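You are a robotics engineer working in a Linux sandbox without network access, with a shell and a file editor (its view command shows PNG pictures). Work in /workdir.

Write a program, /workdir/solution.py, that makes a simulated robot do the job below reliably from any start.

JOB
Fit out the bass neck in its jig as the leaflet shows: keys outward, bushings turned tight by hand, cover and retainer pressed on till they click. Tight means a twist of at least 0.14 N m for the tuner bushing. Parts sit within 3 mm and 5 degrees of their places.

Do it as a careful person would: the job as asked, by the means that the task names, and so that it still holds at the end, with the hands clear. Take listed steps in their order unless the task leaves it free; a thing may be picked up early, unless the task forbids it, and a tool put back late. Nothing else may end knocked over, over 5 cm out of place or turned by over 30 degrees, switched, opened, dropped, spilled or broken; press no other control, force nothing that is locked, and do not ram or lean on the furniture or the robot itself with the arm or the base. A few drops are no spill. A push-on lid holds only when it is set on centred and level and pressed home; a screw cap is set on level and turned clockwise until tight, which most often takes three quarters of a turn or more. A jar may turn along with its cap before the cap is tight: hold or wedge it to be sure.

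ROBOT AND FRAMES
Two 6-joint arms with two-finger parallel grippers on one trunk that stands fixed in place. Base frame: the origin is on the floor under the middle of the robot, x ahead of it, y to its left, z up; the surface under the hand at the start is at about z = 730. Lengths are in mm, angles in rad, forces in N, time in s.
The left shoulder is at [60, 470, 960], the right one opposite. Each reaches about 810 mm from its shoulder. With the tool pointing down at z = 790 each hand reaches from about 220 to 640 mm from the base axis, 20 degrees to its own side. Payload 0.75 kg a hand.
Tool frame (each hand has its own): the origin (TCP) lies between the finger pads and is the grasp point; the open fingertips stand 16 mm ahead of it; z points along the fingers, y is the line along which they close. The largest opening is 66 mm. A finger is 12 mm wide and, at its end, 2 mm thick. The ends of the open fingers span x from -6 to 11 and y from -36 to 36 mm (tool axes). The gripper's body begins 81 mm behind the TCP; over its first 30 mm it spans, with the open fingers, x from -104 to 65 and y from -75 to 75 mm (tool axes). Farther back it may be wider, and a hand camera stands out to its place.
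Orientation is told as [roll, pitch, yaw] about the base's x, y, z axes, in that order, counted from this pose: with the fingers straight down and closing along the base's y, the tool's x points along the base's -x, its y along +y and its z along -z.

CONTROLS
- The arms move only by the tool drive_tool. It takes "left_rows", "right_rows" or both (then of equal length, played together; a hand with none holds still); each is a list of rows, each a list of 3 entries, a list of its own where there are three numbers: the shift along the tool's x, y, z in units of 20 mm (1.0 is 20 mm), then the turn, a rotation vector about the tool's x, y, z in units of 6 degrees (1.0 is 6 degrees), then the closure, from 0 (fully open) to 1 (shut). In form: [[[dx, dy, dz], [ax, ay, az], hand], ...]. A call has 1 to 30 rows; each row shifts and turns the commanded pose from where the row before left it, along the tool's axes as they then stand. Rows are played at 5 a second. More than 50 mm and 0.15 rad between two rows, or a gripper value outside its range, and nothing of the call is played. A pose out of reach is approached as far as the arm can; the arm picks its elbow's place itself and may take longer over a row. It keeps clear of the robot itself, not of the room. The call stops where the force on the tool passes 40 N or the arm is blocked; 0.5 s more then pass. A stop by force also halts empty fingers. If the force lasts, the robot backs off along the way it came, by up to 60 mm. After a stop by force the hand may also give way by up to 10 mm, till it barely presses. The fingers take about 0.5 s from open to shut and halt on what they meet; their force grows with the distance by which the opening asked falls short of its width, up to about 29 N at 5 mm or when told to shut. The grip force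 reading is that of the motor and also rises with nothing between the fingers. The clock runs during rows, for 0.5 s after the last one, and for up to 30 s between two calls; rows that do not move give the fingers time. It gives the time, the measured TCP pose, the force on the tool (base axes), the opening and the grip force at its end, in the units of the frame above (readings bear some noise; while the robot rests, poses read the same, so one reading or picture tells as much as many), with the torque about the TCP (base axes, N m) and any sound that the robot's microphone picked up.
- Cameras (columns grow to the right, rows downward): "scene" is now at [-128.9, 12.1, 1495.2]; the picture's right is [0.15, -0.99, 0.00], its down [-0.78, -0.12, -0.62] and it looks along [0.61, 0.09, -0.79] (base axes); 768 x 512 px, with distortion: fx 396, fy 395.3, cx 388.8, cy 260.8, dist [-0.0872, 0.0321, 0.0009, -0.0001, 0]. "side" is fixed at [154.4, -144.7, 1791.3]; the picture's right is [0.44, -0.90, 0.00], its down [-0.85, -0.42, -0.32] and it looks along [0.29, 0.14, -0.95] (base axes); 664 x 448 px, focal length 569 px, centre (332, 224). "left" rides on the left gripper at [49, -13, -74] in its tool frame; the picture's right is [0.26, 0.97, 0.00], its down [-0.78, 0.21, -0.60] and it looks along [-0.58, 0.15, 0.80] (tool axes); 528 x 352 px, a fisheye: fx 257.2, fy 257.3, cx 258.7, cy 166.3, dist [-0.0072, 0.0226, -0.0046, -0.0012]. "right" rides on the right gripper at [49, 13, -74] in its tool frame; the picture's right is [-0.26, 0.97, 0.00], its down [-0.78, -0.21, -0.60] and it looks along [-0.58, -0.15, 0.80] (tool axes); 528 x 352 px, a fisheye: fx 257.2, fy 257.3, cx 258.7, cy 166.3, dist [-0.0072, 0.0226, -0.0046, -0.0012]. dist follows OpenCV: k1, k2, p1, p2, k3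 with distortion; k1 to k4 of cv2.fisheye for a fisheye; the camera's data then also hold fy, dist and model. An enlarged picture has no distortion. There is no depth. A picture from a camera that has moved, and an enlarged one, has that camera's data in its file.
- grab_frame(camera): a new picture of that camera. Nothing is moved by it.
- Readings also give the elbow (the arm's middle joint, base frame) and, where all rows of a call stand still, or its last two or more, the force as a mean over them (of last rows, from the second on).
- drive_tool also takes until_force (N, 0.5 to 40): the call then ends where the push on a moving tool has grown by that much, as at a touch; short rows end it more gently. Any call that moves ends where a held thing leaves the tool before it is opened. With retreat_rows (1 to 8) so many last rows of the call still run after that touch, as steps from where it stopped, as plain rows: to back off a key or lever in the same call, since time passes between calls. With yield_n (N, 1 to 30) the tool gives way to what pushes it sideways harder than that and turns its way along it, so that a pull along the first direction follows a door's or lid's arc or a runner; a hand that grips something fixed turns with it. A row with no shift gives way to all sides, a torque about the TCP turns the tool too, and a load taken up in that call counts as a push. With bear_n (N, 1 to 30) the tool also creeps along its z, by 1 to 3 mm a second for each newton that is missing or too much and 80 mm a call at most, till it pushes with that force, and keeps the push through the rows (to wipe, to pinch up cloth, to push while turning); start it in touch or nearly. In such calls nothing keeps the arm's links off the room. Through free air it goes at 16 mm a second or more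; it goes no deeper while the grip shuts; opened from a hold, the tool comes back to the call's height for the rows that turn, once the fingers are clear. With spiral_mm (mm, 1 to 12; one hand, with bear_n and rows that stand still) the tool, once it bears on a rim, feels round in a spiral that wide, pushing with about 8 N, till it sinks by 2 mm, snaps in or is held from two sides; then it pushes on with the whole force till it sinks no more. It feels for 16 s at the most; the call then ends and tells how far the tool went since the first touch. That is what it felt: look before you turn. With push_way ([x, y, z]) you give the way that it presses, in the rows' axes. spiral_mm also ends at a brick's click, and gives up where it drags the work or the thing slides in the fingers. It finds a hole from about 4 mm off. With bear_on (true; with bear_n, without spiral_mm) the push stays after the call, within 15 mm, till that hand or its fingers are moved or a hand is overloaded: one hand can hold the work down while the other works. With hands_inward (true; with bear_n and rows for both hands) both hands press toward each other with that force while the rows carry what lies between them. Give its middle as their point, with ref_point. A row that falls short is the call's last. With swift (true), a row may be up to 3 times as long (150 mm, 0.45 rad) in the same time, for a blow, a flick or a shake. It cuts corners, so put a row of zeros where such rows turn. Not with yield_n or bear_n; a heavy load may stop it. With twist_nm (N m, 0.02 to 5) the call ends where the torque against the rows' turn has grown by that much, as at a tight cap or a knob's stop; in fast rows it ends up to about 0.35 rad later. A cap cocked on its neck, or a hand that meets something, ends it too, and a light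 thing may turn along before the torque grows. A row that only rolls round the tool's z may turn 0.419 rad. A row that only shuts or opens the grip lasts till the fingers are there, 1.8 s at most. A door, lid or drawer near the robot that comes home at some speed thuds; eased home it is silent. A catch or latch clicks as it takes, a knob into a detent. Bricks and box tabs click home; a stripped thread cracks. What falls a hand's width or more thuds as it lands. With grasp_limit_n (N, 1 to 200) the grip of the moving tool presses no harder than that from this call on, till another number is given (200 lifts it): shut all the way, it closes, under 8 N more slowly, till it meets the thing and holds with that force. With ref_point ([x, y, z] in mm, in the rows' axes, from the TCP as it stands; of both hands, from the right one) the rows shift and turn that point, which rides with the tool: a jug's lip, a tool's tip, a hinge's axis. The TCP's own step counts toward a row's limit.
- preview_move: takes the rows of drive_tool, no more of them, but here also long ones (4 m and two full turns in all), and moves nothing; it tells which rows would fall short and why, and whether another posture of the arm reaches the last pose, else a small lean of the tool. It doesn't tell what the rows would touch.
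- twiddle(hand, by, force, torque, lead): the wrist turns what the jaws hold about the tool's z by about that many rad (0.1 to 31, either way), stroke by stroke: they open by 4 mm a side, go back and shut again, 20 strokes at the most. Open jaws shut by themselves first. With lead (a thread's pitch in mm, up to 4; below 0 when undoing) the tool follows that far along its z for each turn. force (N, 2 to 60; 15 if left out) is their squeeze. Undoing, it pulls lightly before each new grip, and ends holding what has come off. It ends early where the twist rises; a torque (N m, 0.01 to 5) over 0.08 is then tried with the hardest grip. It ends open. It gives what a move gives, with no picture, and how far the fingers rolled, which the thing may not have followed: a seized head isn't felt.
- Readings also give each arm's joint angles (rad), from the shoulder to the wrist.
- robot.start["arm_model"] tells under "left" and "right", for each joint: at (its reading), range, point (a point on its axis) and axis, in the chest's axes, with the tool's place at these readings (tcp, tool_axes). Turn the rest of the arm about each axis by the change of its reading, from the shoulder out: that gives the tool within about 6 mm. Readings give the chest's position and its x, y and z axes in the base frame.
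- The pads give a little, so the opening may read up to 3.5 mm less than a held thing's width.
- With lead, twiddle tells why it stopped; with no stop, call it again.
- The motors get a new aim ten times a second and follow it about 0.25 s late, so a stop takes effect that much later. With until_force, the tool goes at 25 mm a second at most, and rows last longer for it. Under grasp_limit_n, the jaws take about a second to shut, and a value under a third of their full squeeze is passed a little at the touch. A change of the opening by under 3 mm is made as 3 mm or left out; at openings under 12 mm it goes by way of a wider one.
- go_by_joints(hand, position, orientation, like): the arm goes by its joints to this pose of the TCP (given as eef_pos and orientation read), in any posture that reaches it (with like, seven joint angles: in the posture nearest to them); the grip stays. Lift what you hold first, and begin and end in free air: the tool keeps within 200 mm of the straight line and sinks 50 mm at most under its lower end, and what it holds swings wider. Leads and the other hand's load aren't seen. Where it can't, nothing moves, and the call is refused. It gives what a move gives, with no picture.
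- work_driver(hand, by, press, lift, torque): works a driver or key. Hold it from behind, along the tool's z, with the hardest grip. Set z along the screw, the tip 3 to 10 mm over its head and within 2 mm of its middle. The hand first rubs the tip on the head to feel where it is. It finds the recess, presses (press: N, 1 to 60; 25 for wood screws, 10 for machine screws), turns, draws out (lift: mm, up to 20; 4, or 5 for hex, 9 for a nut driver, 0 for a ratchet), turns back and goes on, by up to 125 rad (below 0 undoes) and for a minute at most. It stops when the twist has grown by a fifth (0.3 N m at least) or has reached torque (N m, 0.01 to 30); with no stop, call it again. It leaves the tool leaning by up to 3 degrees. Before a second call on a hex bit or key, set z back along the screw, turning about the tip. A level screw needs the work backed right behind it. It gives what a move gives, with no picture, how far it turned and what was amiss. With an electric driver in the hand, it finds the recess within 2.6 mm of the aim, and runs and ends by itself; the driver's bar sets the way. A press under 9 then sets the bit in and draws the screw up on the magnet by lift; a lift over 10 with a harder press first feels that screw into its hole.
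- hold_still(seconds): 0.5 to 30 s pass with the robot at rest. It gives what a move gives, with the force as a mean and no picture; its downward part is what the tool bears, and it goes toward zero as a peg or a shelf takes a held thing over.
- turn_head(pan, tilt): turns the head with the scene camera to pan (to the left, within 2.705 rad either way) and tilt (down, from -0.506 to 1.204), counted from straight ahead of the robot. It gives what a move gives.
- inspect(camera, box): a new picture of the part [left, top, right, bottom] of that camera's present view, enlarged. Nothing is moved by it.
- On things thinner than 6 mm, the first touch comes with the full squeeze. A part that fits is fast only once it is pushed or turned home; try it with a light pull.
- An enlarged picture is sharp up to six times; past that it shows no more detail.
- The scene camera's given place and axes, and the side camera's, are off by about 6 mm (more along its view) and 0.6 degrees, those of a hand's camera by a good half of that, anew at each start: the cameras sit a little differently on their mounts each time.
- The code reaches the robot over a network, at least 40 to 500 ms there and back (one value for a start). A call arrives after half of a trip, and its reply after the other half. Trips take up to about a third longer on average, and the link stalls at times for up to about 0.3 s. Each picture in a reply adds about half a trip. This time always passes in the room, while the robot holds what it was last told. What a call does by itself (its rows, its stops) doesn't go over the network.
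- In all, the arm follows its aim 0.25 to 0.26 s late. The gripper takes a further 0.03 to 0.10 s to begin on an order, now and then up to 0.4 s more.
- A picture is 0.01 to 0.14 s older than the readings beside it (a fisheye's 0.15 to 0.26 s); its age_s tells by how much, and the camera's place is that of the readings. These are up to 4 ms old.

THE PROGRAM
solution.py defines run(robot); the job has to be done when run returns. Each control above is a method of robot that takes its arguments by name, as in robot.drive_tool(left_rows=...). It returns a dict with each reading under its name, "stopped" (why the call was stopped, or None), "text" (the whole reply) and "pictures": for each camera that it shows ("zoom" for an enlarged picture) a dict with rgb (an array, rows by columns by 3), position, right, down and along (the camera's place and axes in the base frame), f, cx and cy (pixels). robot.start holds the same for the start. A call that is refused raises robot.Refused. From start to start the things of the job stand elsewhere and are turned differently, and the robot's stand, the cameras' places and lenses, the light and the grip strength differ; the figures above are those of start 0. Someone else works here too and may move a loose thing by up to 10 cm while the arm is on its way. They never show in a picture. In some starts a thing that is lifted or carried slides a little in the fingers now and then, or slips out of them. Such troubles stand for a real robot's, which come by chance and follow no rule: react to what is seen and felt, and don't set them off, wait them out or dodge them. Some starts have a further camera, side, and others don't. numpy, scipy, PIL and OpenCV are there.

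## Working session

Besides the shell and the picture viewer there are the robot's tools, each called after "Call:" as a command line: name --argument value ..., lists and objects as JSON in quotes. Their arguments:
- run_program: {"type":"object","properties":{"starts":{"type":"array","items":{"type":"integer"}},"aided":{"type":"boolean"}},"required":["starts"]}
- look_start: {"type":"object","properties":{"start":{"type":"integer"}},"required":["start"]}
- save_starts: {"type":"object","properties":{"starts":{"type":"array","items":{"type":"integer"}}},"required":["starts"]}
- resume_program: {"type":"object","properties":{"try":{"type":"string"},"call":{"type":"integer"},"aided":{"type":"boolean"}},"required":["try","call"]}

Start 0 reads:
t: 0.0
left_eef_pos: [369.4, 195.8, 985.7]
left_orientation: [0.005, 0.007, 0.0]
left_ft_force: [0.0, -0.3, -1.2]
left_moment: [0.03, 0.02, -0.01]
left_gripper_width: 65.9
left_finger_force: 0.1
left_joint angles: [0.724, 0.209, 0.0, 1.548, 0.002, 1.395, 0.723]
left_elbow: [150.0, 390.0, 1241.0]
right_eef_pos: [329.5, -129.5, 1001.3]
right_orientation: [-0.011, 0.009, 0.002]
right_ft_force: [0.0, -0.8, 0.0]
right_moment: [0.01, -0.01, 0.0]
right_gripper_width: 65.9
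right_finger_force: 0.0
right_joint angles: [0.901, 0.274, 0.0, 1.401, 0.002, 1.478, 0.899]
right_elbow: [146.0, -361.0, 1233.1]
chest position: [0.0, 0.0, 960.0]
chest axes: [[1.0, 0.0, 0.0], [0.0, 1.0, 0.0], [0.0, 0.0, 1.0]]
head pan, tilt: [0.154, 0.902]
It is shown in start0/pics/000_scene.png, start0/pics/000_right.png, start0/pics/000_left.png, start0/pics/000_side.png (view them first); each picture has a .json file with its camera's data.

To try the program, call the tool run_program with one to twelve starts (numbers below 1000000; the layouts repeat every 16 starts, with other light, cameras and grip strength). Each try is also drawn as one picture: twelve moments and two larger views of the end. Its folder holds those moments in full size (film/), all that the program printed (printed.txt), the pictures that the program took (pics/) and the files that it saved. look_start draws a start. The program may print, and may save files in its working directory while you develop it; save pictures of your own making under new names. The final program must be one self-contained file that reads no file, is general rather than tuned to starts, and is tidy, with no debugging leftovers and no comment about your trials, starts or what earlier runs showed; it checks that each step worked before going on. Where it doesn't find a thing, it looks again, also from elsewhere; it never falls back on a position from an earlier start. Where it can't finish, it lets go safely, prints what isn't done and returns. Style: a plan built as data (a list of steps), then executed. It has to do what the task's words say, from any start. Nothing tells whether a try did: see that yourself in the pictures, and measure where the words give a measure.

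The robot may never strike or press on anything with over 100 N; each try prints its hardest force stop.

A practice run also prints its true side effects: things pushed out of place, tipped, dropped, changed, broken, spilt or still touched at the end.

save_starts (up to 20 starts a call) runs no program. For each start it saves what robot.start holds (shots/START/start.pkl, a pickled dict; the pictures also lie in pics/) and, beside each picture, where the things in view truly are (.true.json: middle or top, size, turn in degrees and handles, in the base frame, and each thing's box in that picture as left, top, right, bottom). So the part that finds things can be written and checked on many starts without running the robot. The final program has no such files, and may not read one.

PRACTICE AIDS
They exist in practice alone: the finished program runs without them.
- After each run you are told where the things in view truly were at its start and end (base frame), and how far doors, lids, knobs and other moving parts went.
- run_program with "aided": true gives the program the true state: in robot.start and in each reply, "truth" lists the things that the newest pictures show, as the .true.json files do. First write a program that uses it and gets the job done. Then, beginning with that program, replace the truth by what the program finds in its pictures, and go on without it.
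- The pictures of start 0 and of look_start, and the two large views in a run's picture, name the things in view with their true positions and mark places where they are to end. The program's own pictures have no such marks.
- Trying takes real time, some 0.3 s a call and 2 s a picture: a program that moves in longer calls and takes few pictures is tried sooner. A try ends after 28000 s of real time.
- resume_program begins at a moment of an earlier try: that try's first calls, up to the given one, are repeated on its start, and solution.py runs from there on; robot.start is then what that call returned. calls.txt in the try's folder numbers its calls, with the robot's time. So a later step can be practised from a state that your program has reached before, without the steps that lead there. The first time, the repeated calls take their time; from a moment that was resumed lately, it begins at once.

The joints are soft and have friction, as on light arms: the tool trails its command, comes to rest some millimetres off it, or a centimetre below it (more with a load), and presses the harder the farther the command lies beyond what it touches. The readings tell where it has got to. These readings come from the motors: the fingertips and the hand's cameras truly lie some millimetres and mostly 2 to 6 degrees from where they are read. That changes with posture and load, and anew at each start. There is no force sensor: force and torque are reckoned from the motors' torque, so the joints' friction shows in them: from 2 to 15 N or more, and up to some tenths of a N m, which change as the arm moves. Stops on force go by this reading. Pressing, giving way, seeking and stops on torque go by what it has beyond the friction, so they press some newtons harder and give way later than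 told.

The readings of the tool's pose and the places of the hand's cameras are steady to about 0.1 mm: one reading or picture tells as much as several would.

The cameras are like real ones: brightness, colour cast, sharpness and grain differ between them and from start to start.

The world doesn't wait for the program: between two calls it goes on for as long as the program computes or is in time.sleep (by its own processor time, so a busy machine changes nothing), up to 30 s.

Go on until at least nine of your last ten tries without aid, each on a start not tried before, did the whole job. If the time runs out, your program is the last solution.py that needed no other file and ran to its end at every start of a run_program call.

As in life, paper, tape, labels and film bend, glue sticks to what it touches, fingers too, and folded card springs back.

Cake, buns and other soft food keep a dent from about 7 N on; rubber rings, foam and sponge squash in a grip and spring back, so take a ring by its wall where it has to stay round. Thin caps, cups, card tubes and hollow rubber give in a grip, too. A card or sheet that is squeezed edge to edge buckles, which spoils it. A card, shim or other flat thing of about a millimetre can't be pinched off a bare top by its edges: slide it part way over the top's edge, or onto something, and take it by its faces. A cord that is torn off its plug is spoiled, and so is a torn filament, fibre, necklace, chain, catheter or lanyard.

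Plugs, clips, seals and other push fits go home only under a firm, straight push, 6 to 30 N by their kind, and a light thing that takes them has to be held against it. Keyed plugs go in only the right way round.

```bash
cd /workdir; ls -laR . | head -50; for f in start0/pics/*.json; do echo $f; cat $f; echo; done; nproc; free -g; python3 -V
```

```text
.:
total 16
drwxr-xr-x  4 agent agent 4096 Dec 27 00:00 .
drwxr-xr-x 22 root  root  4096 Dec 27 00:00 ..
drwxr-xr-x  2 agent agent 4096 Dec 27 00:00 pics
drwxr-xr-x  3 agent agent 4096 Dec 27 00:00 start0

./pics:
total 8
drwxr-xr-x 2 agent agent 4096 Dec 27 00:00 .
drwxr-xr-x 4 agent agent 4096 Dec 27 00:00 ..

./start0:
total 12
drwxr-xr-x 3 agent agent 4096 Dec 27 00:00 .
drwxr-xr-x 4 agent agent 4096 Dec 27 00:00 ..
drwxr-xr-x 2 agent agent 4096 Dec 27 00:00 pics

./start0/pics:
total 1524
drwxr-xr-x 2 agent agent   4096 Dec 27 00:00 .
drwxr-xr-x 3 agent agent   4096 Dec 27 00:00 ..
-rw-r--r-- 1 agent agent    272 Jan  1  1970 000_left.json
-rw-r--r-- 1 agent agent 256426 Jan  1  1970 000_left.png
-rw-r--r-- 1 agent agent    275 Jan  1  1970 000_right.json
-rw-r--r-- 1 agent agent 298668 Jan  1  1970 000_right.png
-rw-r--r-- 1 agent agent    274 Jan  1  1970 000_scene.json
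-rw-r--r-- 1 agent agent 499463 Jan  1  1970 000_scene.png
-rw-r--r-- 1 agent agent    196 Jan  1  1970 000_side.json
-rw-r--r-- 1 agent agent 475970 Jan  1  1970 000_side.png
start0/pics/000_left.json
{"position": [322.8, 181.8, 1059.5], "right": [-0.2545, 0.967, 0.008], "down": [0.7807, 0.2006, 0.5919], "along": [0.5708, 0.1569, -0.8059], "f": 257.2, "cx": 258.7, "cy": 166.3, "fy": 257.3, "dist": [-0.0072, 0.0226, -0.0046, -0.0012], "model": "fisheye", "age_s": 0.229}
start0/pics/000_right.json
{"position": [281.0, -116.7, 1075.7], "right": [0.2559, 0.9666, -0.0111], "down": [0.7815, -0.2001, 0.591], "along": [0.569, -0.1599, -0.8067], "f": 257.2, "cx": 258.7, "cy": 166.3, "fy": 257.3, "dist": [-0.0072, 0.0226, -0.0046, -0.0012], "model": "fisheye", "age_s": 0.234}
start0/pics/000_scene.json
{"position": [-128.9, 12.1, 1495.2], "right": [0.1527, -0.9883, 0.0], "down": [-0.776, -0.1199, -0.6192], "along": [0.6119, 0.0945, -0.7852], "f": 396.0, "cx": 388.8, "cy": 260.8, "fy": 395.3, "dist": [-0.0872, 0.0321, 0.0009, -0.0001, 0], "model": "radial", "age_s": 0.018}
start0/pics/000_side.json
{"position": [154.4, -144.7, 1791.3], "right": [0.4424, -0.8968, 0.0], "down": [-0.8488, -0.4187, -0.323], "along": [0.2897, 0.1429, -0.9464], "f": 569.0, "cx": 332.0, "cy": 224.0, "age_s": 0.014}
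2
               total        used        free      shared  buff/cache   available
Mem:               3           0           3           0           0           3
Swap:              0           0           0
Python 3.13.15
```

View /workdir/start0/pics/000_scene.png

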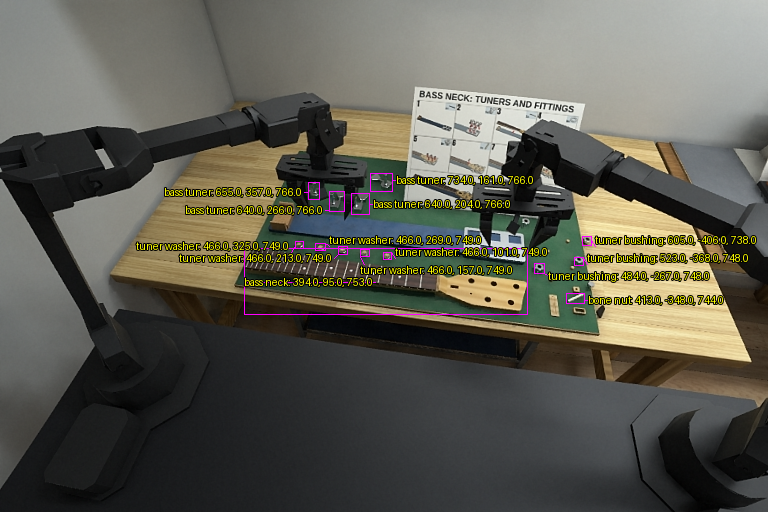

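View /workdir/start0/pics/000_right.png

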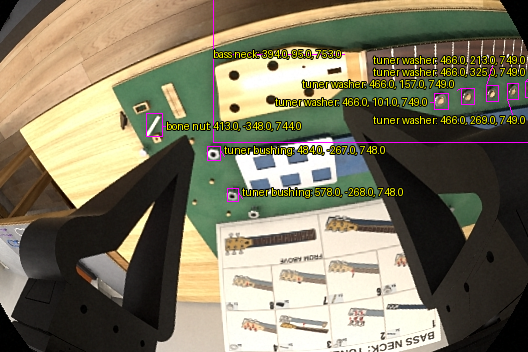

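View /workdir/start0/pics/000_left.png

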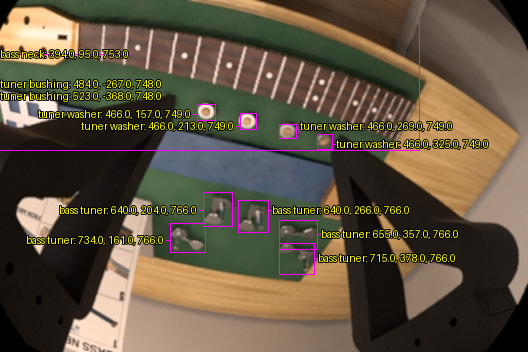

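View /workdir/start0/pics/000_side.png

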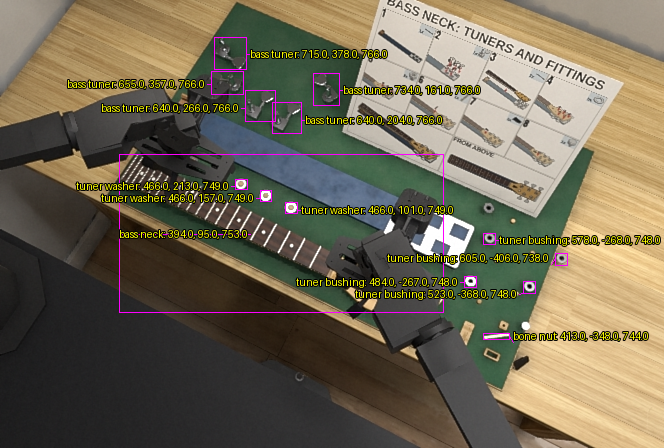

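Call:
save_starts --starts '[0,1,2,3,4,5,6,7,8,9,10,11,12,13,14,15]'

```text
shots/0: start.pkl, pics/000_scene.true.json, pics/000_right.true.json, pics/000_left.true.json, pics/000_side.true.json
shots/1: start.pkl, pics/000_scene.true.json, pics/000_right.true.json, pics/000_left.true.json, pics/000_side.true.json
shots/2: start.pkl, pics/000_scene.true.json, pics/000_right.true.json, pics/000_left.true.json, pics/000_side.true.json
shots/3: start.pkl, pics/000_scene.true.json, pics/000_right.true.json, pics/000_left.true.json, pics/000_side.true.json
shots/4: start.pkl, pics/000_scene.true.json, pics/000_right.true.json, pics/000_left.true.json, pics/000_side.true.json
shots/5: start.pkl, pics/000_scene.true.json, pics/000_right.true.json, pics/000_left.true.json, pics/000_side.true.json
shots/6: start.pkl, pics/000_scene.true.json, pics/000_right.true.json, pics/000_left.true.json, pics/000_side.true.json
shots/7: start.pkl, pics/000_scene.true.json, pics/000_right.true.json, pics/000_left.true.json, pics/000_side.true.json
shots/8: start.pkl, pics/000_scene.true.json, pics/000_right.true.json, pics/000_left.true.json, pics/000_side.true.json
shots/9: start.pkl, pics/000_scene.true.json, pics/000_right.true.json, pics/000_left.true.json, pics/000_side.true.json
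shots/10: start.pkl, pics/000_scene.true.json, pics/000_right.true.json, pics/000_left.true.json, pics/000_side.true.json
shots/11: start.pkl, pics/000_scene.true.json, pics/000_right.true.json, pics/000_left.true.json, pics/000_side.true.json
shots/12: start.pkl, pics/000_scene.true.json, pics/000_right.true.json, pics/000_left.true.json, pics/000_side.true.json
shots/13: start.pkl, pics/000_scene.true.json, pics/000_right.true.json, pics/000_left.true.json, pics/000_side.true.json
shots/14: start.pkl, pics/000_scene.true.json, pics/000_right.true.json, pics/000_left.true.json, pics/000_side.true.json
shots/15: start.pkl, pics/000_scene.true.json, pics/000_right.true.json, pics/000_left.true.json, pics/000_side.true.json
```

Call:
look_start --start 1

```text
t: 0.0
left_eef_pos: [343.7, 86.2, 1003.6]
left_orientation: [0.01, 0.007, 0.0]
left_ft_force: [0.4, -0.2, 0.4]
left_moment: [-0.04, 0.01, -0.01]
left_gripper_width: 66.0
left_finger_force: 0.1
left_joint angles: [0.935, 0.433, 0.0, 1.152, -0.002, 1.571, 0.934]
left_elbow: [167.0, 324.8, 1207.1]
right_eef_pos: [425.7, -336.1, 1064.6]
right_orientation: [-0.002, 0.01, 0.002]
right_ft_force: [0.1, 0.8, -0.2]
right_moment: [0.02, -0.02, -0.01]
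right_gripper_width: 66.0
right_finger_force: 0.1
right_joint angles: [0.349, 0.11, 0.0, 1.419, 0.003, 1.625, 0.347]
right_elbow: [145.9, -439.0, 1251.9]
chest position: [0.0, 0.0, 960.0]
chest axes: [[1.0, 0.0, 0.0], [0.0, 1.0, 0.0], [0.0, 0.0, 1.0]]
head pan, tilt: [-0.054, 1.018]
pictures: runs/002_start1/pics/000_scene.png, runs/002_start1/pics/000_right.png, runs/002_start1/pics/000_left.png, runs/002_start1/pics/000_side.png
```

```bash
cd /workdir; ls -R shots/0 runs; python3 -c "
import json
for n in ['scene','side','left','right']:
    d=json.load(open(f'shots/0/pics/000_{n}.true.json'))
    print(n, type(d))
    if isinstance(d,list):
        for x in d: print('  ',x)
    else: print(d)
"
python3 -c "
import pickle
d=pickle.load(open('shots/0/start.pkl','rb'))
for k,v in d.items():
    if k=='pictures':
        for c,p in v.items(): print(c,{a:(b.shape if a=='rgb' else b) for a,b in p.items()})
    else: print(k,repr(v))
"; pip list 2>/dev/null
```

```text
runs:
002_start1

runs/002_start1:
pics

runs/002_start1/pics:
000_left.json
000_left.png
000_right.json
000_right.png
000_scene.json
000_scene.png
000_side.json
000_side.png

shots/0:
pics
start.pkl

shots/0/pics:
000_left.json
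000_left.png
000_left.true.json
000_right.json
000_right.png
000_right.true.json
000_scene.json
000_scene.png
000_scene.true.json
000_side.json
000_side.png
000_side.true.json
scene <class 'dict'>
{'time_s': 0.0, 'things': [{'name': 'bass neck', 'centre': [394.0, 95.0, 753.0], 'size': [659.0, 84.0, 26.0], 'yaw': -90.0, 'tilt': 0, 'foot_top_z': [740.0, 766.0], 'box': [244, 248, 527, 314]}, {'name': 'bass tuner', 'centre': [655.0, 357.0, 766.0], 'size': [39.0, 69.0, 52.0], 'yaw': 12.0, 'tilt': 0, 'foot_top_z': [740.0, 791.0], 'box': [308, 182, 319, 199]}, {'name': 'tuner washer', 'centre': [466.0, 325.0, 749.0], 'size': [21.0, 21.0, 2.0], 'yaw': -90.0, 'tilt': 0, 'foot_top_z': [748.0, 750.0], 'box': [295, 241, 303, 248]}, {'name': 'bass tuner', 'centre': [715.0, 378.0, 766.0], 'size': [39.0, 69.0, 52.0], 'yaw': 179.0, 'tilt': 0, 'foot_top_z': [740.0, 791.0]}, {'name': 'tuner washer', 'centre': [466.0, 269.0, 749.0], 'size': [21.0, 21.0, 2.0], 'yaw': -90.0, 'tilt': 0, 'foot_top_z': [748.0, 750.0], 'box': [315, 243, 325, 250]}, {'name': 'bass tuner', 'centre': [640.0, 266.0, 766.0], 'size': [39.0, 69.0, 52.0], 'yaw': -90.0, 'tilt': 0, 'foot_top_z': [740.0, 791.0], 'box': [329, 191, 344, 211]}, {'name': 'tuner washer', 'centre': [466.0, 213.0, 749.0], 'size': [21.0, 21.0, 2.0], 'yaw': -90.0, 'tilt': 0, 'foot_top_z': [748.0, 750.0], 'box': [338, 246, 347, 254]}, {'name': 'bass tuner', 'centre': [640.0, 204.0, 766.0], 'size': [39.0, 69.0, 52.0], 'yaw': -90.0, 'tilt': 0, 'foot_top_z': [740.0, 791.0], 'box': [351, 193, 369, 214]}, {'name': 'tuner washer', 'centre': [466.0, 157.0, 749.0], 'size': [21.0, 21.0, 2.0], 'yaw': -90.0, 'tilt': 0, 'foot_top_z': [748.0, 750.0], 'box': [360, 249, 369, 256]}, {'name': 'bass tuner', 'centre': [734.0, 161.0, 766.0], 'size': [39.0, 69.0, 52.0],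 'yaw': -28.0, 'tilt': 0, 'foot_top_z': [740.0, 791.0], 'box': [370, 173, 392, 191]}, {'name': 'tuner washer', 'centre': [466.0, 101.0, 749.0], 'size': [21.0, 21.0, 2.0], 'yaw': -90.0, 'tilt': 0, 'foot_top_z': [748.0, 750.0], 'box': [383, 252, 391, 259]}, {'name': 'bone nut', 'centre': [413.0, -348.0, 744.0], 'size': [5.0, 45.0, 9.0], 'yaw': -146.0, 'tilt': 0, 'foot_top_z': [740.0, 749.0], 'box': [566, 293, 584, 303]}, {'name': 'tuner bushing', 'centre': [484.0, -267.0, 748.0], 'size': [22.0, 19.0, 17.0], 'yaw': 60.0, 'tilt': 0, 'foot_top_z': [740.0, 757.0], 'box': [534, 263, 544, 273]}, {'name': 'tuner bushing', 'centre': [523.0, -368.0, 748.0], 'size': [22.0, 19.0, 17.0], 'yaw': -17.0, 'tilt': 0, 'foot_top_z': [740.0, 757.0], 'box': [574, 257, 583, 265]}, {'name': 'tuner bushing', 'centre': [578.0, -268.0, 748.0], 'size': [22.0, 19.0, 17.0], 'yaw': 41.0, 'tilt': 0, 'foot_top_z': [740.0, 757.0]}, {'name': 'tuner bushing', 'centre': [605.0, -406.0, 738.0], 'size': [22.0, 19.0, 17.0], 'yaw': -160.0, 'tilt': 0, 'foot_top_z': [730.0, 747.0], 'box': [582, 236, 591, 245]}]}
side <class 'dict'>
{'time_s': 0.0, 'things': [{'name': 'bass neck', 'centre': [394.0, 95.0, 753.0], 'size': [659.0, 84.0, 26.0], 'yaw': -90.0, 'tilt': 0, 'foot_top_z': [740.0, 766.0], 'box': [119, 154, 443, 312]}, {'name': 'bass tuner', 'centre': [655.0, 357.0, 766.0], 'size': [39.0, 69.0, 52.0], 'yaw': 12.0, 'tilt': 0, 'foot_top_z': [740.0, 791.0], 'box': [211, 71, 243, 94]}, {'name': 'tuner washer', 'centre': [466.0, 325.0, 749.0], 'size': [21.0, 21.0, 2.0], 'yaw': -90.0, 'tilt': 0, 'foot_top_z': [748.0, 750.0]}, {'name': 'bass tuner', 'centre': [715.0, 378.0, 766.0], 'size': [39.0, 69.0, 52.0], 'yaw': 179.0, 'tilt': 0, 'foot_top_z': [740.0, 791.0], 'box': [214, 37, 246, 69]}, {'name': 'tuner washer', 'centre':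 [466.0, 269.0, 749.0], 'size': [21.0, 21.0, 2.0], 'yaw': -90.0, 'tilt': 0, 'foot_top_z': [748.0, 750.0]}, {'name': 'bass tuner', 'centre': [640.0, 266.0, 766.0], 'size': [39.0, 69.0, 52.0], 'yaw': -90.0, 'tilt': 0, 'foot_top_z': [740.0, 791.0], 'box': [245, 90, 275, 121]}, {'name': 'tuner washer', 'centre': [466.0, 213.0, 749.0], 'size': [21.0, 21.0, 2.0], 'yaw': -90.0, 'tilt': 0, 'foot_top_z': [748.0, 750.0], 'box': [235, 179, 247, 189]}, {'name': 'bass tuner', 'centre': [640.0, 204.0, 766.0], 'size': [39.0, 69.0, 52.0], 'yaw': -90.0, 'tilt': 0, 'foot_top_z': [740.0, 791.0], 'box': [272, 102, 301, 133]}, {'name': 'tuner washer', 'centre': [466.0, 157.0, 749.0], 'size': [21.0, 21.0, 2.0], 'yaw': -90.0, 'tilt': 0, 'foot_top_z': [748.0, 750.0], 'box': [260, 190, 271, 201]}, {'name': 'bass tuner', 'centre': [734.0, 161.0, 766.0], 'size': [39.0, 69.0, 52.0], 'yaw': -28.0, 'tilt': 0, 'foot_top_z': [740.0, 791.0], 'box': [313, 73, 339, 105]}, {'name': 'tuner washer', 'centre': [466.0, 101.0, 749.0], 'size': [21.0, 21.0, 2.0], 'yaw': -90.0, 'tilt': 0, 'foot_top_z': [748.0, 750.0], 'box': [285, 202, 297, 213]}, {'name': 'bone nut', 'centre': [413.0, -348.0, 744.0], 'size': [5.0, 45.0, 9.0], 'yaw': -146.0, 'tilt': 0, 'foot_top_z': [740.0, 749.0], 'box': [483, 333, 509, 339]}, {'name': 'tuner bushing', 'centre': [484.0, -267.0, 748.0], 'size': [22.0, 19.0, 17.0], 'yaw': 60.0, 'tilt': 0, 'foot_top_z': [740.0, 757.0], 'box': [464, 276, 476, 287]}, {'name': 'tuner bushing', 'centre': [523.0, -368.0, 748.0], 'size': [22.0, 19.0, 17.0], 'yaw': -17.0, 'tilt': 0, 'foot_top_z': [740.0, 757.0], 'box': [523, 281, 535, 293]}, {'name': 'tuner bushing', 'centre': [578.0, -268.0, 748.0], 'size': [22.0, 19.0, 17.0], 'yaw': 41.0, 'tilt': 0, 'foot_top_z': [740.0, 757.0], 'box': [483, 233, 495, 244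]}, {'name': 'tuner bushing', 'centre': [605.0, -406.0, 738.0], 'size': [22.0, 19.0, 17.0], 'yaw': -160.0, 'tilt': 0, 'foot_top_z': [730.0, 747.0], 'box': [555, 253, 567, 265]}]}
left <class 'dict'>
{'time_s': 0.0, 'things': [{'name': 'bass neck', 'centre': [394.0, 95.0, 753.0], 'size': [659.0, 84.0, 26.0], 'yaw': -90.0, 'tilt': 0, 'foot_top_z': [740.0, 766.0], 'box': [-28, -43, 419, 150]}, {'name': 'bass tuner', 'centre': [655.0, 357.0, 766.0], 'size': [39.0, 69.0, 52.0], 'yaw': 12.0, 'tilt': 0, 'foot_top_z': [740.0, 791.0], 'box': [279, 220, 317, 249]}, {'name': 'tuner washer', 'centre': [466.0, 325.0, 749.0], 'size': [21.0, 21.0, 2.0], 'yaw': -90.0, 'tilt': 0, 'foot_top_z': [748.0, 750.0], 'box': [317, 134, 332, 149]}, {'name': 'bass tuner', 'centre': [715.0, 378.0, 766.0], 'size': [39.0, 69.0, 52.0], 'yaw': 179.0, 'tilt': 0, 'foot_top_z': [740.0, 791.0], 'box': [279, 243, 314, 274]}, {'name': 'tuner washer', 'centre': [466.0, 269.0, 749.0], 'size': [21.0, 21.0, 2.0], 'yaw': -90.0, 'tilt': 0, 'foot_top_z': [748.0, 750.0], 'box': [279, 124, 296, 138]}, {'name': 'bass tuner', 'centre': [640.0, 266.0, 766.0], 'size': [39.0, 69.0, 52.0], 'yaw': -90.0, 'tilt': 0, 'foot_top_z': [740.0, 791.0], 'box': [238, 200, 268, 232]}, {'name': 'tuner washer', 'centre': [466.0, 213.0, 749.0], 'size': [21.0, 21.0, 2.0], 'yaw': -90.0, 'tilt': 0, 'foot_top_z': [748.0, 750.0], 'box': [240, 113, 256, 129]}, {'name': 'bass tuner', 'centre': [640.0, 204.0, 766.0], 'size': [39.0, 69.0, 52.0], 'yaw': -90.0, 'tilt': 0, 'foot_top_z': [740.0, 791.0], 'box': [203, 192, 232, 226]}, {'name': 'tuner washer', 'centre': [466.0, 157.0, 749.0], 'size': [21.0, 21.0, 2.0], 'yaw': -90.0, 'tilt': 0, 'foot_top_z': [748.0, 750.0], 'box': [197, 104, 215, 120]}, {'name': 'bass tuner', 'centre': [734.0, 161.0, 766.0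], 'size': [39.0, 69.0, 52.0], 'yaw': -28.0, 'tilt': 0, 'foot_top_z': [740.0, 791.0], 'box': [170, 223, 205, 252]}, {'name': 'tuner washer', 'centre': [466.0, 101.0, 749.0], 'size': [21.0, 21.0, 2.0], 'yaw': -90.0, 'tilt': 0, 'foot_top_z': [748.0, 750.0]}, {'name': 'bone nut', 'centre': [413.0, -348.0, 744.0], 'size': [5.0, 45.0, 9.0], 'yaw': -146.0, 'tilt': 0, 'foot_top_z': [740.0, 749.0]}, {'name': 'tuner bushing', 'centre': [484.0, -267.0, 748.0], 'size': [22.0, 19.0, 17.0], 'yaw': 60.0, 'tilt': 0, 'foot_top_z': [740.0, 757.0], 'box': [-17, 74, -4, 91]}, {'name': 'tuner bushing', 'centre': [523.0, -368.0, 748.0], 'size': [22.0, 19.0, 17.0], 'yaw': -17.0, 'tilt': 0, 'foot_top_z': [740.0, 757.0], 'box': [-33, 90, -27, 102]}, {'name': 'tuner bushing', 'centre': [578.0, -268.0, 748.0], 'size': [22.0, 19.0, 17.0], 'yaw': 41.0, 'tilt': 0, 'foot_top_z': [740.0, 757.0]}, {'name': 'tuner bushing', 'centre': [605.0, -406.0, 738.0], 'size': [22.0, 19.0, 17.0], 'yaw': -160.0, 'tilt': 0, 'foot_top_z': [730.0, 747.0]}]}
right <class 'dict'>
{'time_s': 0.0, 'things': [{'name': 'bass neck', 'centre': [394.0, 95.0, 753.0], 'size': [659.0, 84.0, 26.0], 'yaw': -90.0, 'tilt': 0, 'foot_top_z': [740.0, 766.0], 'box': [213, -36, 554, 142]}, {'name': 'bass tuner', 'centre': [655.0, 357.0, 766.0], 'size': [39.0, 69.0, 52.0], 'yaw': 12.0, 'tilt': 0, 'foot_top_z': [740.0, 791.0]}, {'name': 'tuner washer', 'centre': [466.0, 325.0, 749.0], 'size': [21.0, 21.0, 2.0], 'yaw': -90.0, 'tilt': 0, 'foot_top_z': [748.0, 750.0], 'box': [525, 81, 536, 97]}, {'name': 'bass tuner', 'centre': [715.0, 378.0, 766.0], 'size': [39.0, 69.0, 52.0], 'yaw': 179.0, 'tilt': 0, 'foot_top_z': [740.0, 791.0]}, {'name': 'tuner washer', 'centre': [466.0, 269.0, 749.0], 'size': [21.0, 21.0, 2.0], 'yaw': -90.0, 'tilt': 0, 'foot_top_z':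 [748.0, 750.0], 'box': [507, 83, 518, 99]}, {'name': 'bass tuner', 'centre': [640.0, 266.0, 766.0], 'size': [39.0, 69.0, 52.0], 'yaw': -90.0, 'tilt': 0, 'foot_top_z': [740.0, 791.0]}, {'name': 'tuner washer', 'centre': [466.0, 213.0, 749.0], 'size': [21.0, 21.0, 2.0], 'yaw': -90.0, 'tilt': 0, 'foot_top_z': [748.0, 750.0], 'box': [486, 85, 498, 101]}, {'name': 'bass tuner', 'centre': [640.0, 204.0, 766.0], 'size': [39.0, 69.0, 52.0], 'yaw': -90.0, 'tilt': 0, 'foot_top_z': [740.0, 791.0]}, {'name': 'tuner washer', 'centre': [466.0, 157.0, 749.0], 'size': [21.0, 21.0, 2.0], 'yaw': -90.0, 'tilt': 0, 'foot_top_z': [748.0, 750.0], 'box': [461, 88, 474, 104]}, {'name': 'bass tuner', 'centre': [734.0, 161.0, 766.0], 'size': [39.0, 69.0, 52.0], 'yaw': -28.0, 'tilt': 0, 'foot_top_z': [740.0, 791.0]}, {'name': 'tuner washer', 'centre': [466.0, 101.0, 749.0], 'size': [21.0, 21.0, 2.0], 'yaw': -90.0, 'tilt': 0, 'foot_top_z': [748.0, 750.0], 'box': [434, 93, 448, 109]}, {'name': 'bone nut', 'centre': [413.0, -348.0, 744.0], 'size': [5.0, 45.0, 9.0], 'yaw': -146.0, 'tilt': 0, 'foot_top_z': [740.0, 749.0], 'box': [146, 113, 162, 136]}, {'name': 'tuner bushing', 'centre': [484.0, -267.0, 748.0], 'size': [22.0, 19.0, 17.0], 'yaw': 60.0, 'tilt': 0, 'foot_top_z': [740.0, 757.0], 'box': [207, 146, 220, 160]}, {'name': 'tuner bushing', 'centre': [523.0, -368.0, 748.0], 'size': [22.0, 19.0, 17.0], 'yaw': -17.0, 'tilt': 0, 'foot_top_z': [740.0, 757.0]}, {'name': 'tuner bushing', 'centre': [578.0, -268.0, 748.0], 'size': [22.0, 19.0, 17.0], 'yaw': 41.0, 'tilt': 0, 'foot_top_z': [740.0, 757.0], 'box': [227, 188, 238, 201]}, {'name': 'tuner bushing', 'centre': [605.0, -406.0, 738.0], 'size': [22.0, 19.0, 17.0], 'yaw': -160.0, 'tilt': 0, 'foot_top_z': [730.0, 747.0]}]}
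stopped None
text 't: 0.0\nleft_eef_pos: [369.4, 195.8, 985.7]\nleft_orientation: [0.005, 0.007, 0.0]\nleft_ft_force: [0.0, -0.3, -1.2]\nleft_moment: [0.03, 0.02, -0.01]\nleft_gripper_width: 65.9\nleft_finger_force: 0.1\nleft_joint angles: [0.724, 0.209, 0.0, 1.548, 0.002, 1.395, 0.723]\nleft_elbow: [150.0, 390.0, 1241.0]\nright_eef_pos: [329.5, -129.5, 1001.3]\nright_orientation: [-0.011, 0.009, 0.002]\nright_ft_force: [0.0, -0.8, 0.0]\nright_moment: [0.01, -0.01, 0.0]\nright_gripper_width: 65.9\nright_finger_force: 0.0\nright_joint angles: [0.901, 0.274, 0.0, 1.401, 0.002, 1.478, 0.899]\nright_elbow: [146.0, -361.0, 1233.1]\nchest position: [0.0, 0.0, 960.0]\nchest axes: [[1.0, 0.0, 0.0], [0.0, 1.0, 0.0], [0.0, 0.0, 1.0]]\nhead pan, tilt: [0.154, 0.902]'
t 0.0
left_eef_pos [369.4, 195.8, 985.7]
left_orientation [0.005, 0.007, 0.0]
left_ft_force [0.0, -0.3, -1.2]
left_moment [0.03, 0.02, -0.01]
left_gripper_width 65.9
left_finger_force 0.1
left_joint angles [0.724, 0.209, 0.0, 1.548, 0.002, 1.395, 0.723]
left_elbow [150.0, 390.0, 1241.0]
right_eef_pos [329.5, -129.5, 1001.3]
right_orientation [-0.011, 0.009, 0.002]
right_ft_force [0.0, -0.8, 0.0]
right_moment [0.01, -0.01, 0.0]
right_gripper_width 65.9
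right_finger_force 0.0
right_joint angles [0.901, 0.274, 0.0, 1.401, 0.002, 1.478, 0.899]
right_elbow [146.0, -361.0, 1233.1]
chest position [0.0, 0.0, 960.0]
chest axes [[1.0, 0.0, 0.0], [0.0, 1.0, 0.0], [0.0, 0.0, 1.0]]
head pan, tilt [0.154, 0.902]
scene {'position': array([-128.9,   12.1, 1495.2]), 'right': array([ 0.1527, -0.9883,  0.    ]), 'down': array([-0.776 , -0.1199, -0.6192]), 'along': array([ 0.6119,  0.0945, -0.7852]), 'f': 396.0, 'cx': 388.8, 'cy': 260.8, 'fy': 395.3, 'dist': array([-0.0872,  0.0321,  0.0009, -0.0001,  0.    ]), 'model': 'radial', 'age_s': 0.018, 'rgb': (512, 768, 3)}
right {'position': array([ 281. , -116.7, 1075.7]), 'right': array([ 0.2559,  0.9666, -0.0111]), 'down': array([ 0.7815, -0.2001,  0.591 ]), 'along': array([ 0.569 , -0.1599, -0.8067]), 'f': 257.2, 'cx': 258.7, 'cy': 166.3, 'fy': 257.3, 'dist': array([-0.0072,  0.0226, -0.0046, -0.0012]), 'model': 'fisheye', 'age_s': 0.234, 'rgb': (352, 528, 3)}
left {'position': array([ 322.8,  181.8, 1059.5]), 'right': array([-0.2545,  0.967 ,  0.008 ]), 'down': array([0.7807, 0.2006, 0.5919]), 'along': array([ 0.5708,  0.1569, -0.8059]), 'f': 257.2, 'cx': 258.7, 'cy': 166.3, 'fy': 257.3, 'dist': array([-0.0072,  0.0226, -0.0046, -0.0012]), 'model': 'fisheye', 'age_s': 0.229, 'rgb': (352, 528, 3)}
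side {'position': array([ 154.4, -144.7, 1791.3]), 'right': array([ 0.4424, -0.8968,  0.    ]), 'down': array([-0.8488, -0.4187, -0.323 ]), 'along': array([ 0.2897,  0.1429, -0.9464]), 'f': 569.0, 'cx': 332.0, 'cy': 224.0, 'age_s': 0.014, 'rgb': (448, 664, 3)}
arm_model {'left': {'at': [0.72449, 0.20909, 0.0, 1.54828, 0.00122, 1.39382, 0.72326], 'range': [[-3.05433, 3.05433], [-1.81514, 1.22173], [0.0, 0.0], [0.03491, 3.10669], [-3.05433, 3.05433], [-1.8326, 2.19911], [-3.05433, 3.05433]], 'point': [[60.0, 470.0, -48.0], [60.0, 470.0, 0.0], [60.0, 470.0, 0.0], [150.2, 390.1, 281.1], [297.4, 259.9, 244.0], [371.0, 194.8, 225.5], [370.2, 195.3, 120.7]], 'axis': [[0.0, 0.0, -1.0], [0.6627, 0.7489, 0.0], [0.0, 0.0, 0.0], [0.6627, 0.7489, 0.0], [-0.7359, 0.6512, 0.1855], [0.6626, 0.749, -0.0012], [0.008, -0.0055, 1.0]], 'slides': [False, False, False, False, False, False, False], 'tcp': [369.5, 195.9, 25.7], 'tool_axes': [[-1.0, 0.0002, 0.0072], [0.0003, 1.0, 0.0055], [-0.0072, 0.0055, -1.0]]}, 'right': {'at': [0.90076, 0.27437, 0.0, 1.4022, 0.00175, 1.47882, 0.89867], 'range': [[-3.05433, 3.05433], [-1.81514, 1.22173], [0.0, 0.0], [0.03491, 3.10669], [-3.05433, 3.05433], [-1.8326, 2.19911], [-3.05433, 3.05433]], 'point': [[60.0, -470.0, -48.1], [60.0, -470.0, 0.0], [60.0, -470.0, 0.0], [146.1, -361.4, 272.6], [269.6, -205.5, 251.5], [331.3, -127.5, 240.9], [330.3, -128.6, 136.2]], 'axis': [[0.0, 0.0, 1.0], [-0.7838, 0.621, 0.0], [0.0, 0.0, 0.0], [-0.7838, 0.621, 0.0], [0.6175, 0.7794, -0.1057], [-0.7837, 0.6212, 0.0017], [-0.0099, -0.0098, -0.9999]], 'slides': [False, False, False, False, False, False, False], 'tcp': [329.4, -129.5, 41.2], 'tool_axes': [[-1.0, -0.0011, 0.0091], [-0.0012, 1.0, -0.0098], [-0.0091, -0.0098, -0.9999]]}}
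```

View /workdir/runs/002_start1/pics/000_scene.png

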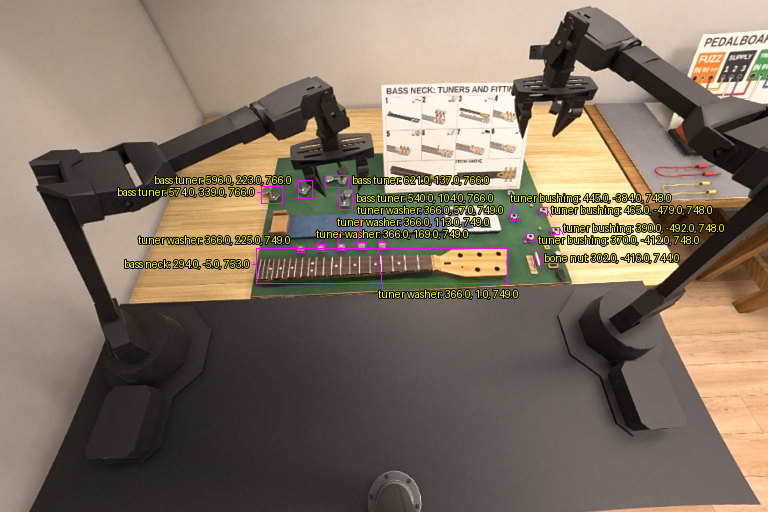

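View /workdir/runs/002_start1/pics/000_side.png

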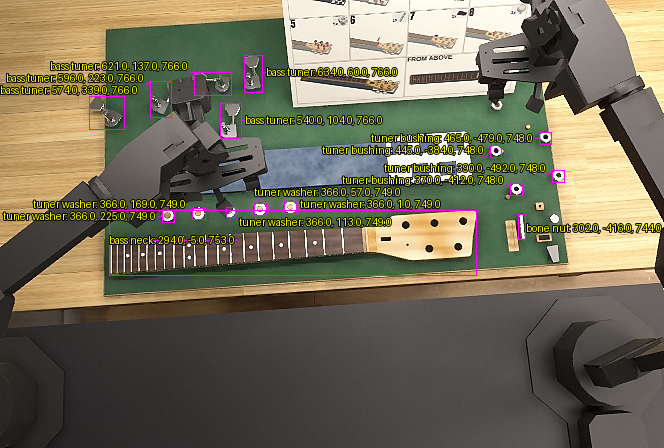

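```bash
cd /workdir; cat > solution.py <<'EOF'
import numpy as np
from PIL import Image
def run(robot):
    s = robot.start
    print([k for k in s])
    print(dir(robot))
    for t in s.get('truth', []) if not isinstance(s.get('truth'), dict) else s['truth'].items(): print(t)
    r = robot.go_by_joints(hand='left', position=[330, 560, 1050], orientation=[0,0,0])
    print(r['text'])
    r = robot.go_by_joints(hand='right', position=[330, -600, 1050], orientation=[0,0,0])
    print(r['text'])
    r = robot.grab_frame(camera='scene')
    print(r['text'])
    r = robot.grab_frame(camera='side')
    for box in ([400,75,600,210],[405,85,505,150],[495,95,595,160],[400,130,500,195],[490,140,590,205],[440,200,610,340],[250,150,420,270],[450,210,550,275],[520,260,620,335],[510,200,610,275],[420,260,540,330]):
        r = robot.inspect(camera='scene', box=box)
    print(r['text'])
    for box in ([335,0,630,220],[360,10,480,100],[470,40,620,140],[340,80,470,170],[440,120,580,220],[380,180,500,280],[450,300,550,380],[200,30,350,140],[460,190,580,300]):
        r = robot.inspect(camera='side', box=box)
EOF
```

```text
(no output)
```

Call:
run_program --starts '[0]' --aided true

```text
start 0: the program ran to its end; ended at 18 s after 24 calls; force stops 0; side effects: none; picture: runs/003_start0/film.png
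truly, at the start (base frame, mm): bass neck middle [394.0, 95.0, 753.0], turned -90.0 degrees; bass tuner middle [655.0, 357.0, 766.0], turned 12.0 degrees; tuner washer middle [466.0, 325.0, 749.0], turned -90.0 degrees; bass tuner middle [715.0, 378.0, 766.0], turned 179.0 degrees; tuner washer middle [466.0, 269.0, 749.0], turned -90.0 degrees; bass tuner middle [640.0, 266.0, 766.0], turned -90.0 degrees; tuner washer middle [466.0, 213.0, 749.0], turned -90.0 degrees; bass tuner middle [640.0, 204.0, 766.0], turned -90.0 degrees; tuner washer middle [466.0, 157.0, 749.0], turned -90.0 degrees; bass tuner middle [734.0, 161.0, 766.0], turned -28.0 degrees; tuner washer middle [466.0, 101.0, 749.0], turned -90.0 degrees; bone nut middle [413.0, -348.0, 744.0], turned -146.0 degrees; tuner bushing middle [484.0, -267.0, 748.0], turned 60.0 degrees; tuner bushing middle [523.0, -368.0, 748.0], turned -17.0 degrees; tuner bushing middle [578.0, -268.0, 748.0], turned 41.0 degrees; tuner bushing middle [605.0, -406.0, 738.0], turned -160.0 degrees
truly, at the end (base frame, mm): bass neck middle [394.0, 95.0, 753.0], turned -90.0 degrees; bass tuner middle [655.0, 357.0, 766.0], turned 12.0 degrees; tuner washer middle [466.0, 325.0, 749.0], turned -90.0 degrees; bass tuner middle [715.0, 378.0, 766.0], turned 179.0 degrees; tuner washer middle [466.0, 269.0, 749.0], turned -90.0 degrees; bass tuner middle [640.0, 266.0, 766.0], turned -90.0 degrees; tuner washer middle [466.0, 213.0, 749.0], turned -90.0 degrees; bass tuner middle [640.0, 204.0, 766.0], turned -90.0 degrees; tuner washer middle [466.0, 157.0, 749.0], turned -90.0 degrees; bass tuner middle [734.0, 161.0, 766.0], turned -28.0 degrees; tuner washer middle [466.0, 101.0, 749.0], turned -90.0 degrees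; bone nut middle [413.0, -348.0, 744.0], turned -146.0 degrees; tuner bushing middle [484.0, -267.0, 748.0], turned 60.0 degrees; tuner bushing middle [523.0, -368.0, 748.0], turned -17.0 degrees; tuner bushing middle [578.0, -268.0, 748.0], turned 41.0 degrees; tuner bushing middle [605.0, -406.0, 738.0], turned -160.0 degrees
'bass tuner', 'centre': [734.0, 161.0, 766.0], 'size': [39.0, 69.0, 52.0], 'yaw': -28.0, 'tilt': 0, 'foot_top_z': [740.0, 791.0]}
{'name': 'tuner washer', 'centre': [466.0, 101.0, 749.0], 'size': [21.0, 21.0, 2.0], 'yaw': -90.0, 'tilt': 0, 'foot_top_z': [748.0, 750.0]}
{'name': 'bone nut', 'centre': [413.0, -348.0, 744.0], 'size': [5.0, 45.0, 9.0], 'yaw': -146.0, 'tilt': 0, 'foot_top_z': [740.0, 749.0]}
{'name': 'tuner bushing', 'centre': [484.0, -267.0, 748.0], 'size': [22.0, 19.0, 17.0], 'yaw': 60.0, 'tilt': 0, 'foot_top_z': [740.0, 757.0]}
{'name': 'tuner bushing', 'centre': [523.0, -368.0, 748.0], 'size': [22.0, 19.0, 17.0], 'yaw': -17.0, 'tilt': 0, 'foot_top_z': [740.0, 757.0]}
{'name': 'tuner bushing', 'centre': [578.0, -268.0, 748.0], 'size': [22.0, 19.0, 17.0], 'yaw': 41.0, 'tilt': 0, 'foot_top_z': [740.0, 757.0]}
{'name': 'tuner bushing', 'centre': [605.0, -406.0, 738.0], 'size': [22.0, 19.0, 17.0], 'yaw': -160.0, 'tilt': 0, 'foot_top_z': [730.0, 747.0]}
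t: 2.1
left_eef_pos: [333.7, 560.0, 1042.8]
left_orientation: [-0.007, 0.019, 0.0]
left_ft_force: [5.5, 1.9, 1.3]
left_moment: [0.07, -0.17, 0.02]
left_gripper_width: 65.9
left_finger_force: 0.0
left_joint angles: [-0.318, -0.218, 0.0, 1.868, 0.0, 1.513, -0.319]
left_elbow: [52.9, 468.1, 1266.0]
right_eef_pos: [329.6, -129.6, 1001.2]
right_orientation: [-0.011, 0.009, 0.002]
right_ft_force: [0.8, 1.2, 0.7]
right_moment: [-0.14, 0.04, 0.0]
right_gripper_width: 65.9
right_finger_force: 0.0
right_joint angles: [0.901, 0.274, 0.0, 1.403, 0.002, 1.478, 0.899]
right_elbow: [146.0, -361.0, 1233.1]
chest position: [0.0, 0.0, 960.0]
chest axes: [[1.0, 0.0001, 0.0], [-0.0001, 1.0, 0.0], [0.0, 0.0, 1.0]]
head pan, tilt: [0.154, 0.902]
t: 4.8
left_eef_pos: [333.0, 560.0, 1042.6]
left_orientation: [-0.007, 0.021, 0.0]
left_ft_force: [4.5, 1.4, 0.4]
left_moment: [0.07, -0.16, 0.0]
left_gripper_width: 65.9
left_finger_force: 0.0
left_joint angles: [-0.319, -0.22, 0.0, 1.869, 0.0, 1.515, -0.319]
left_elbow: [52.9, 468.1, 1266.0]
right_eef_pos: [333.7, -600.7, 1042.7]
right_orientation: [0.011, 0.016, -0.002]
right_ft_force: [5.9, -3.2, 2.2]
right_moment: [-0.05, -0.14, 0.0]
right_gripper_width: 65.9
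right_finger_force: 0.0
right_joint angles: [-0.447, -0.171, 0.0, 1.819, 0.002, 1.511, -0.447]
right_elbow: [67.0, -473.0, 1266.1]
chest position: [0.0, 0.0, 960.0]
chest axes: [[1.0, -0.0001, 0.0], [0.0001, 1.0, 0.0], [0.0, 0.0, 1.0]]
head pan, tilt: [0.154, 0.902]
taken
6.28 times; it has an f, cx and cy of its own
```

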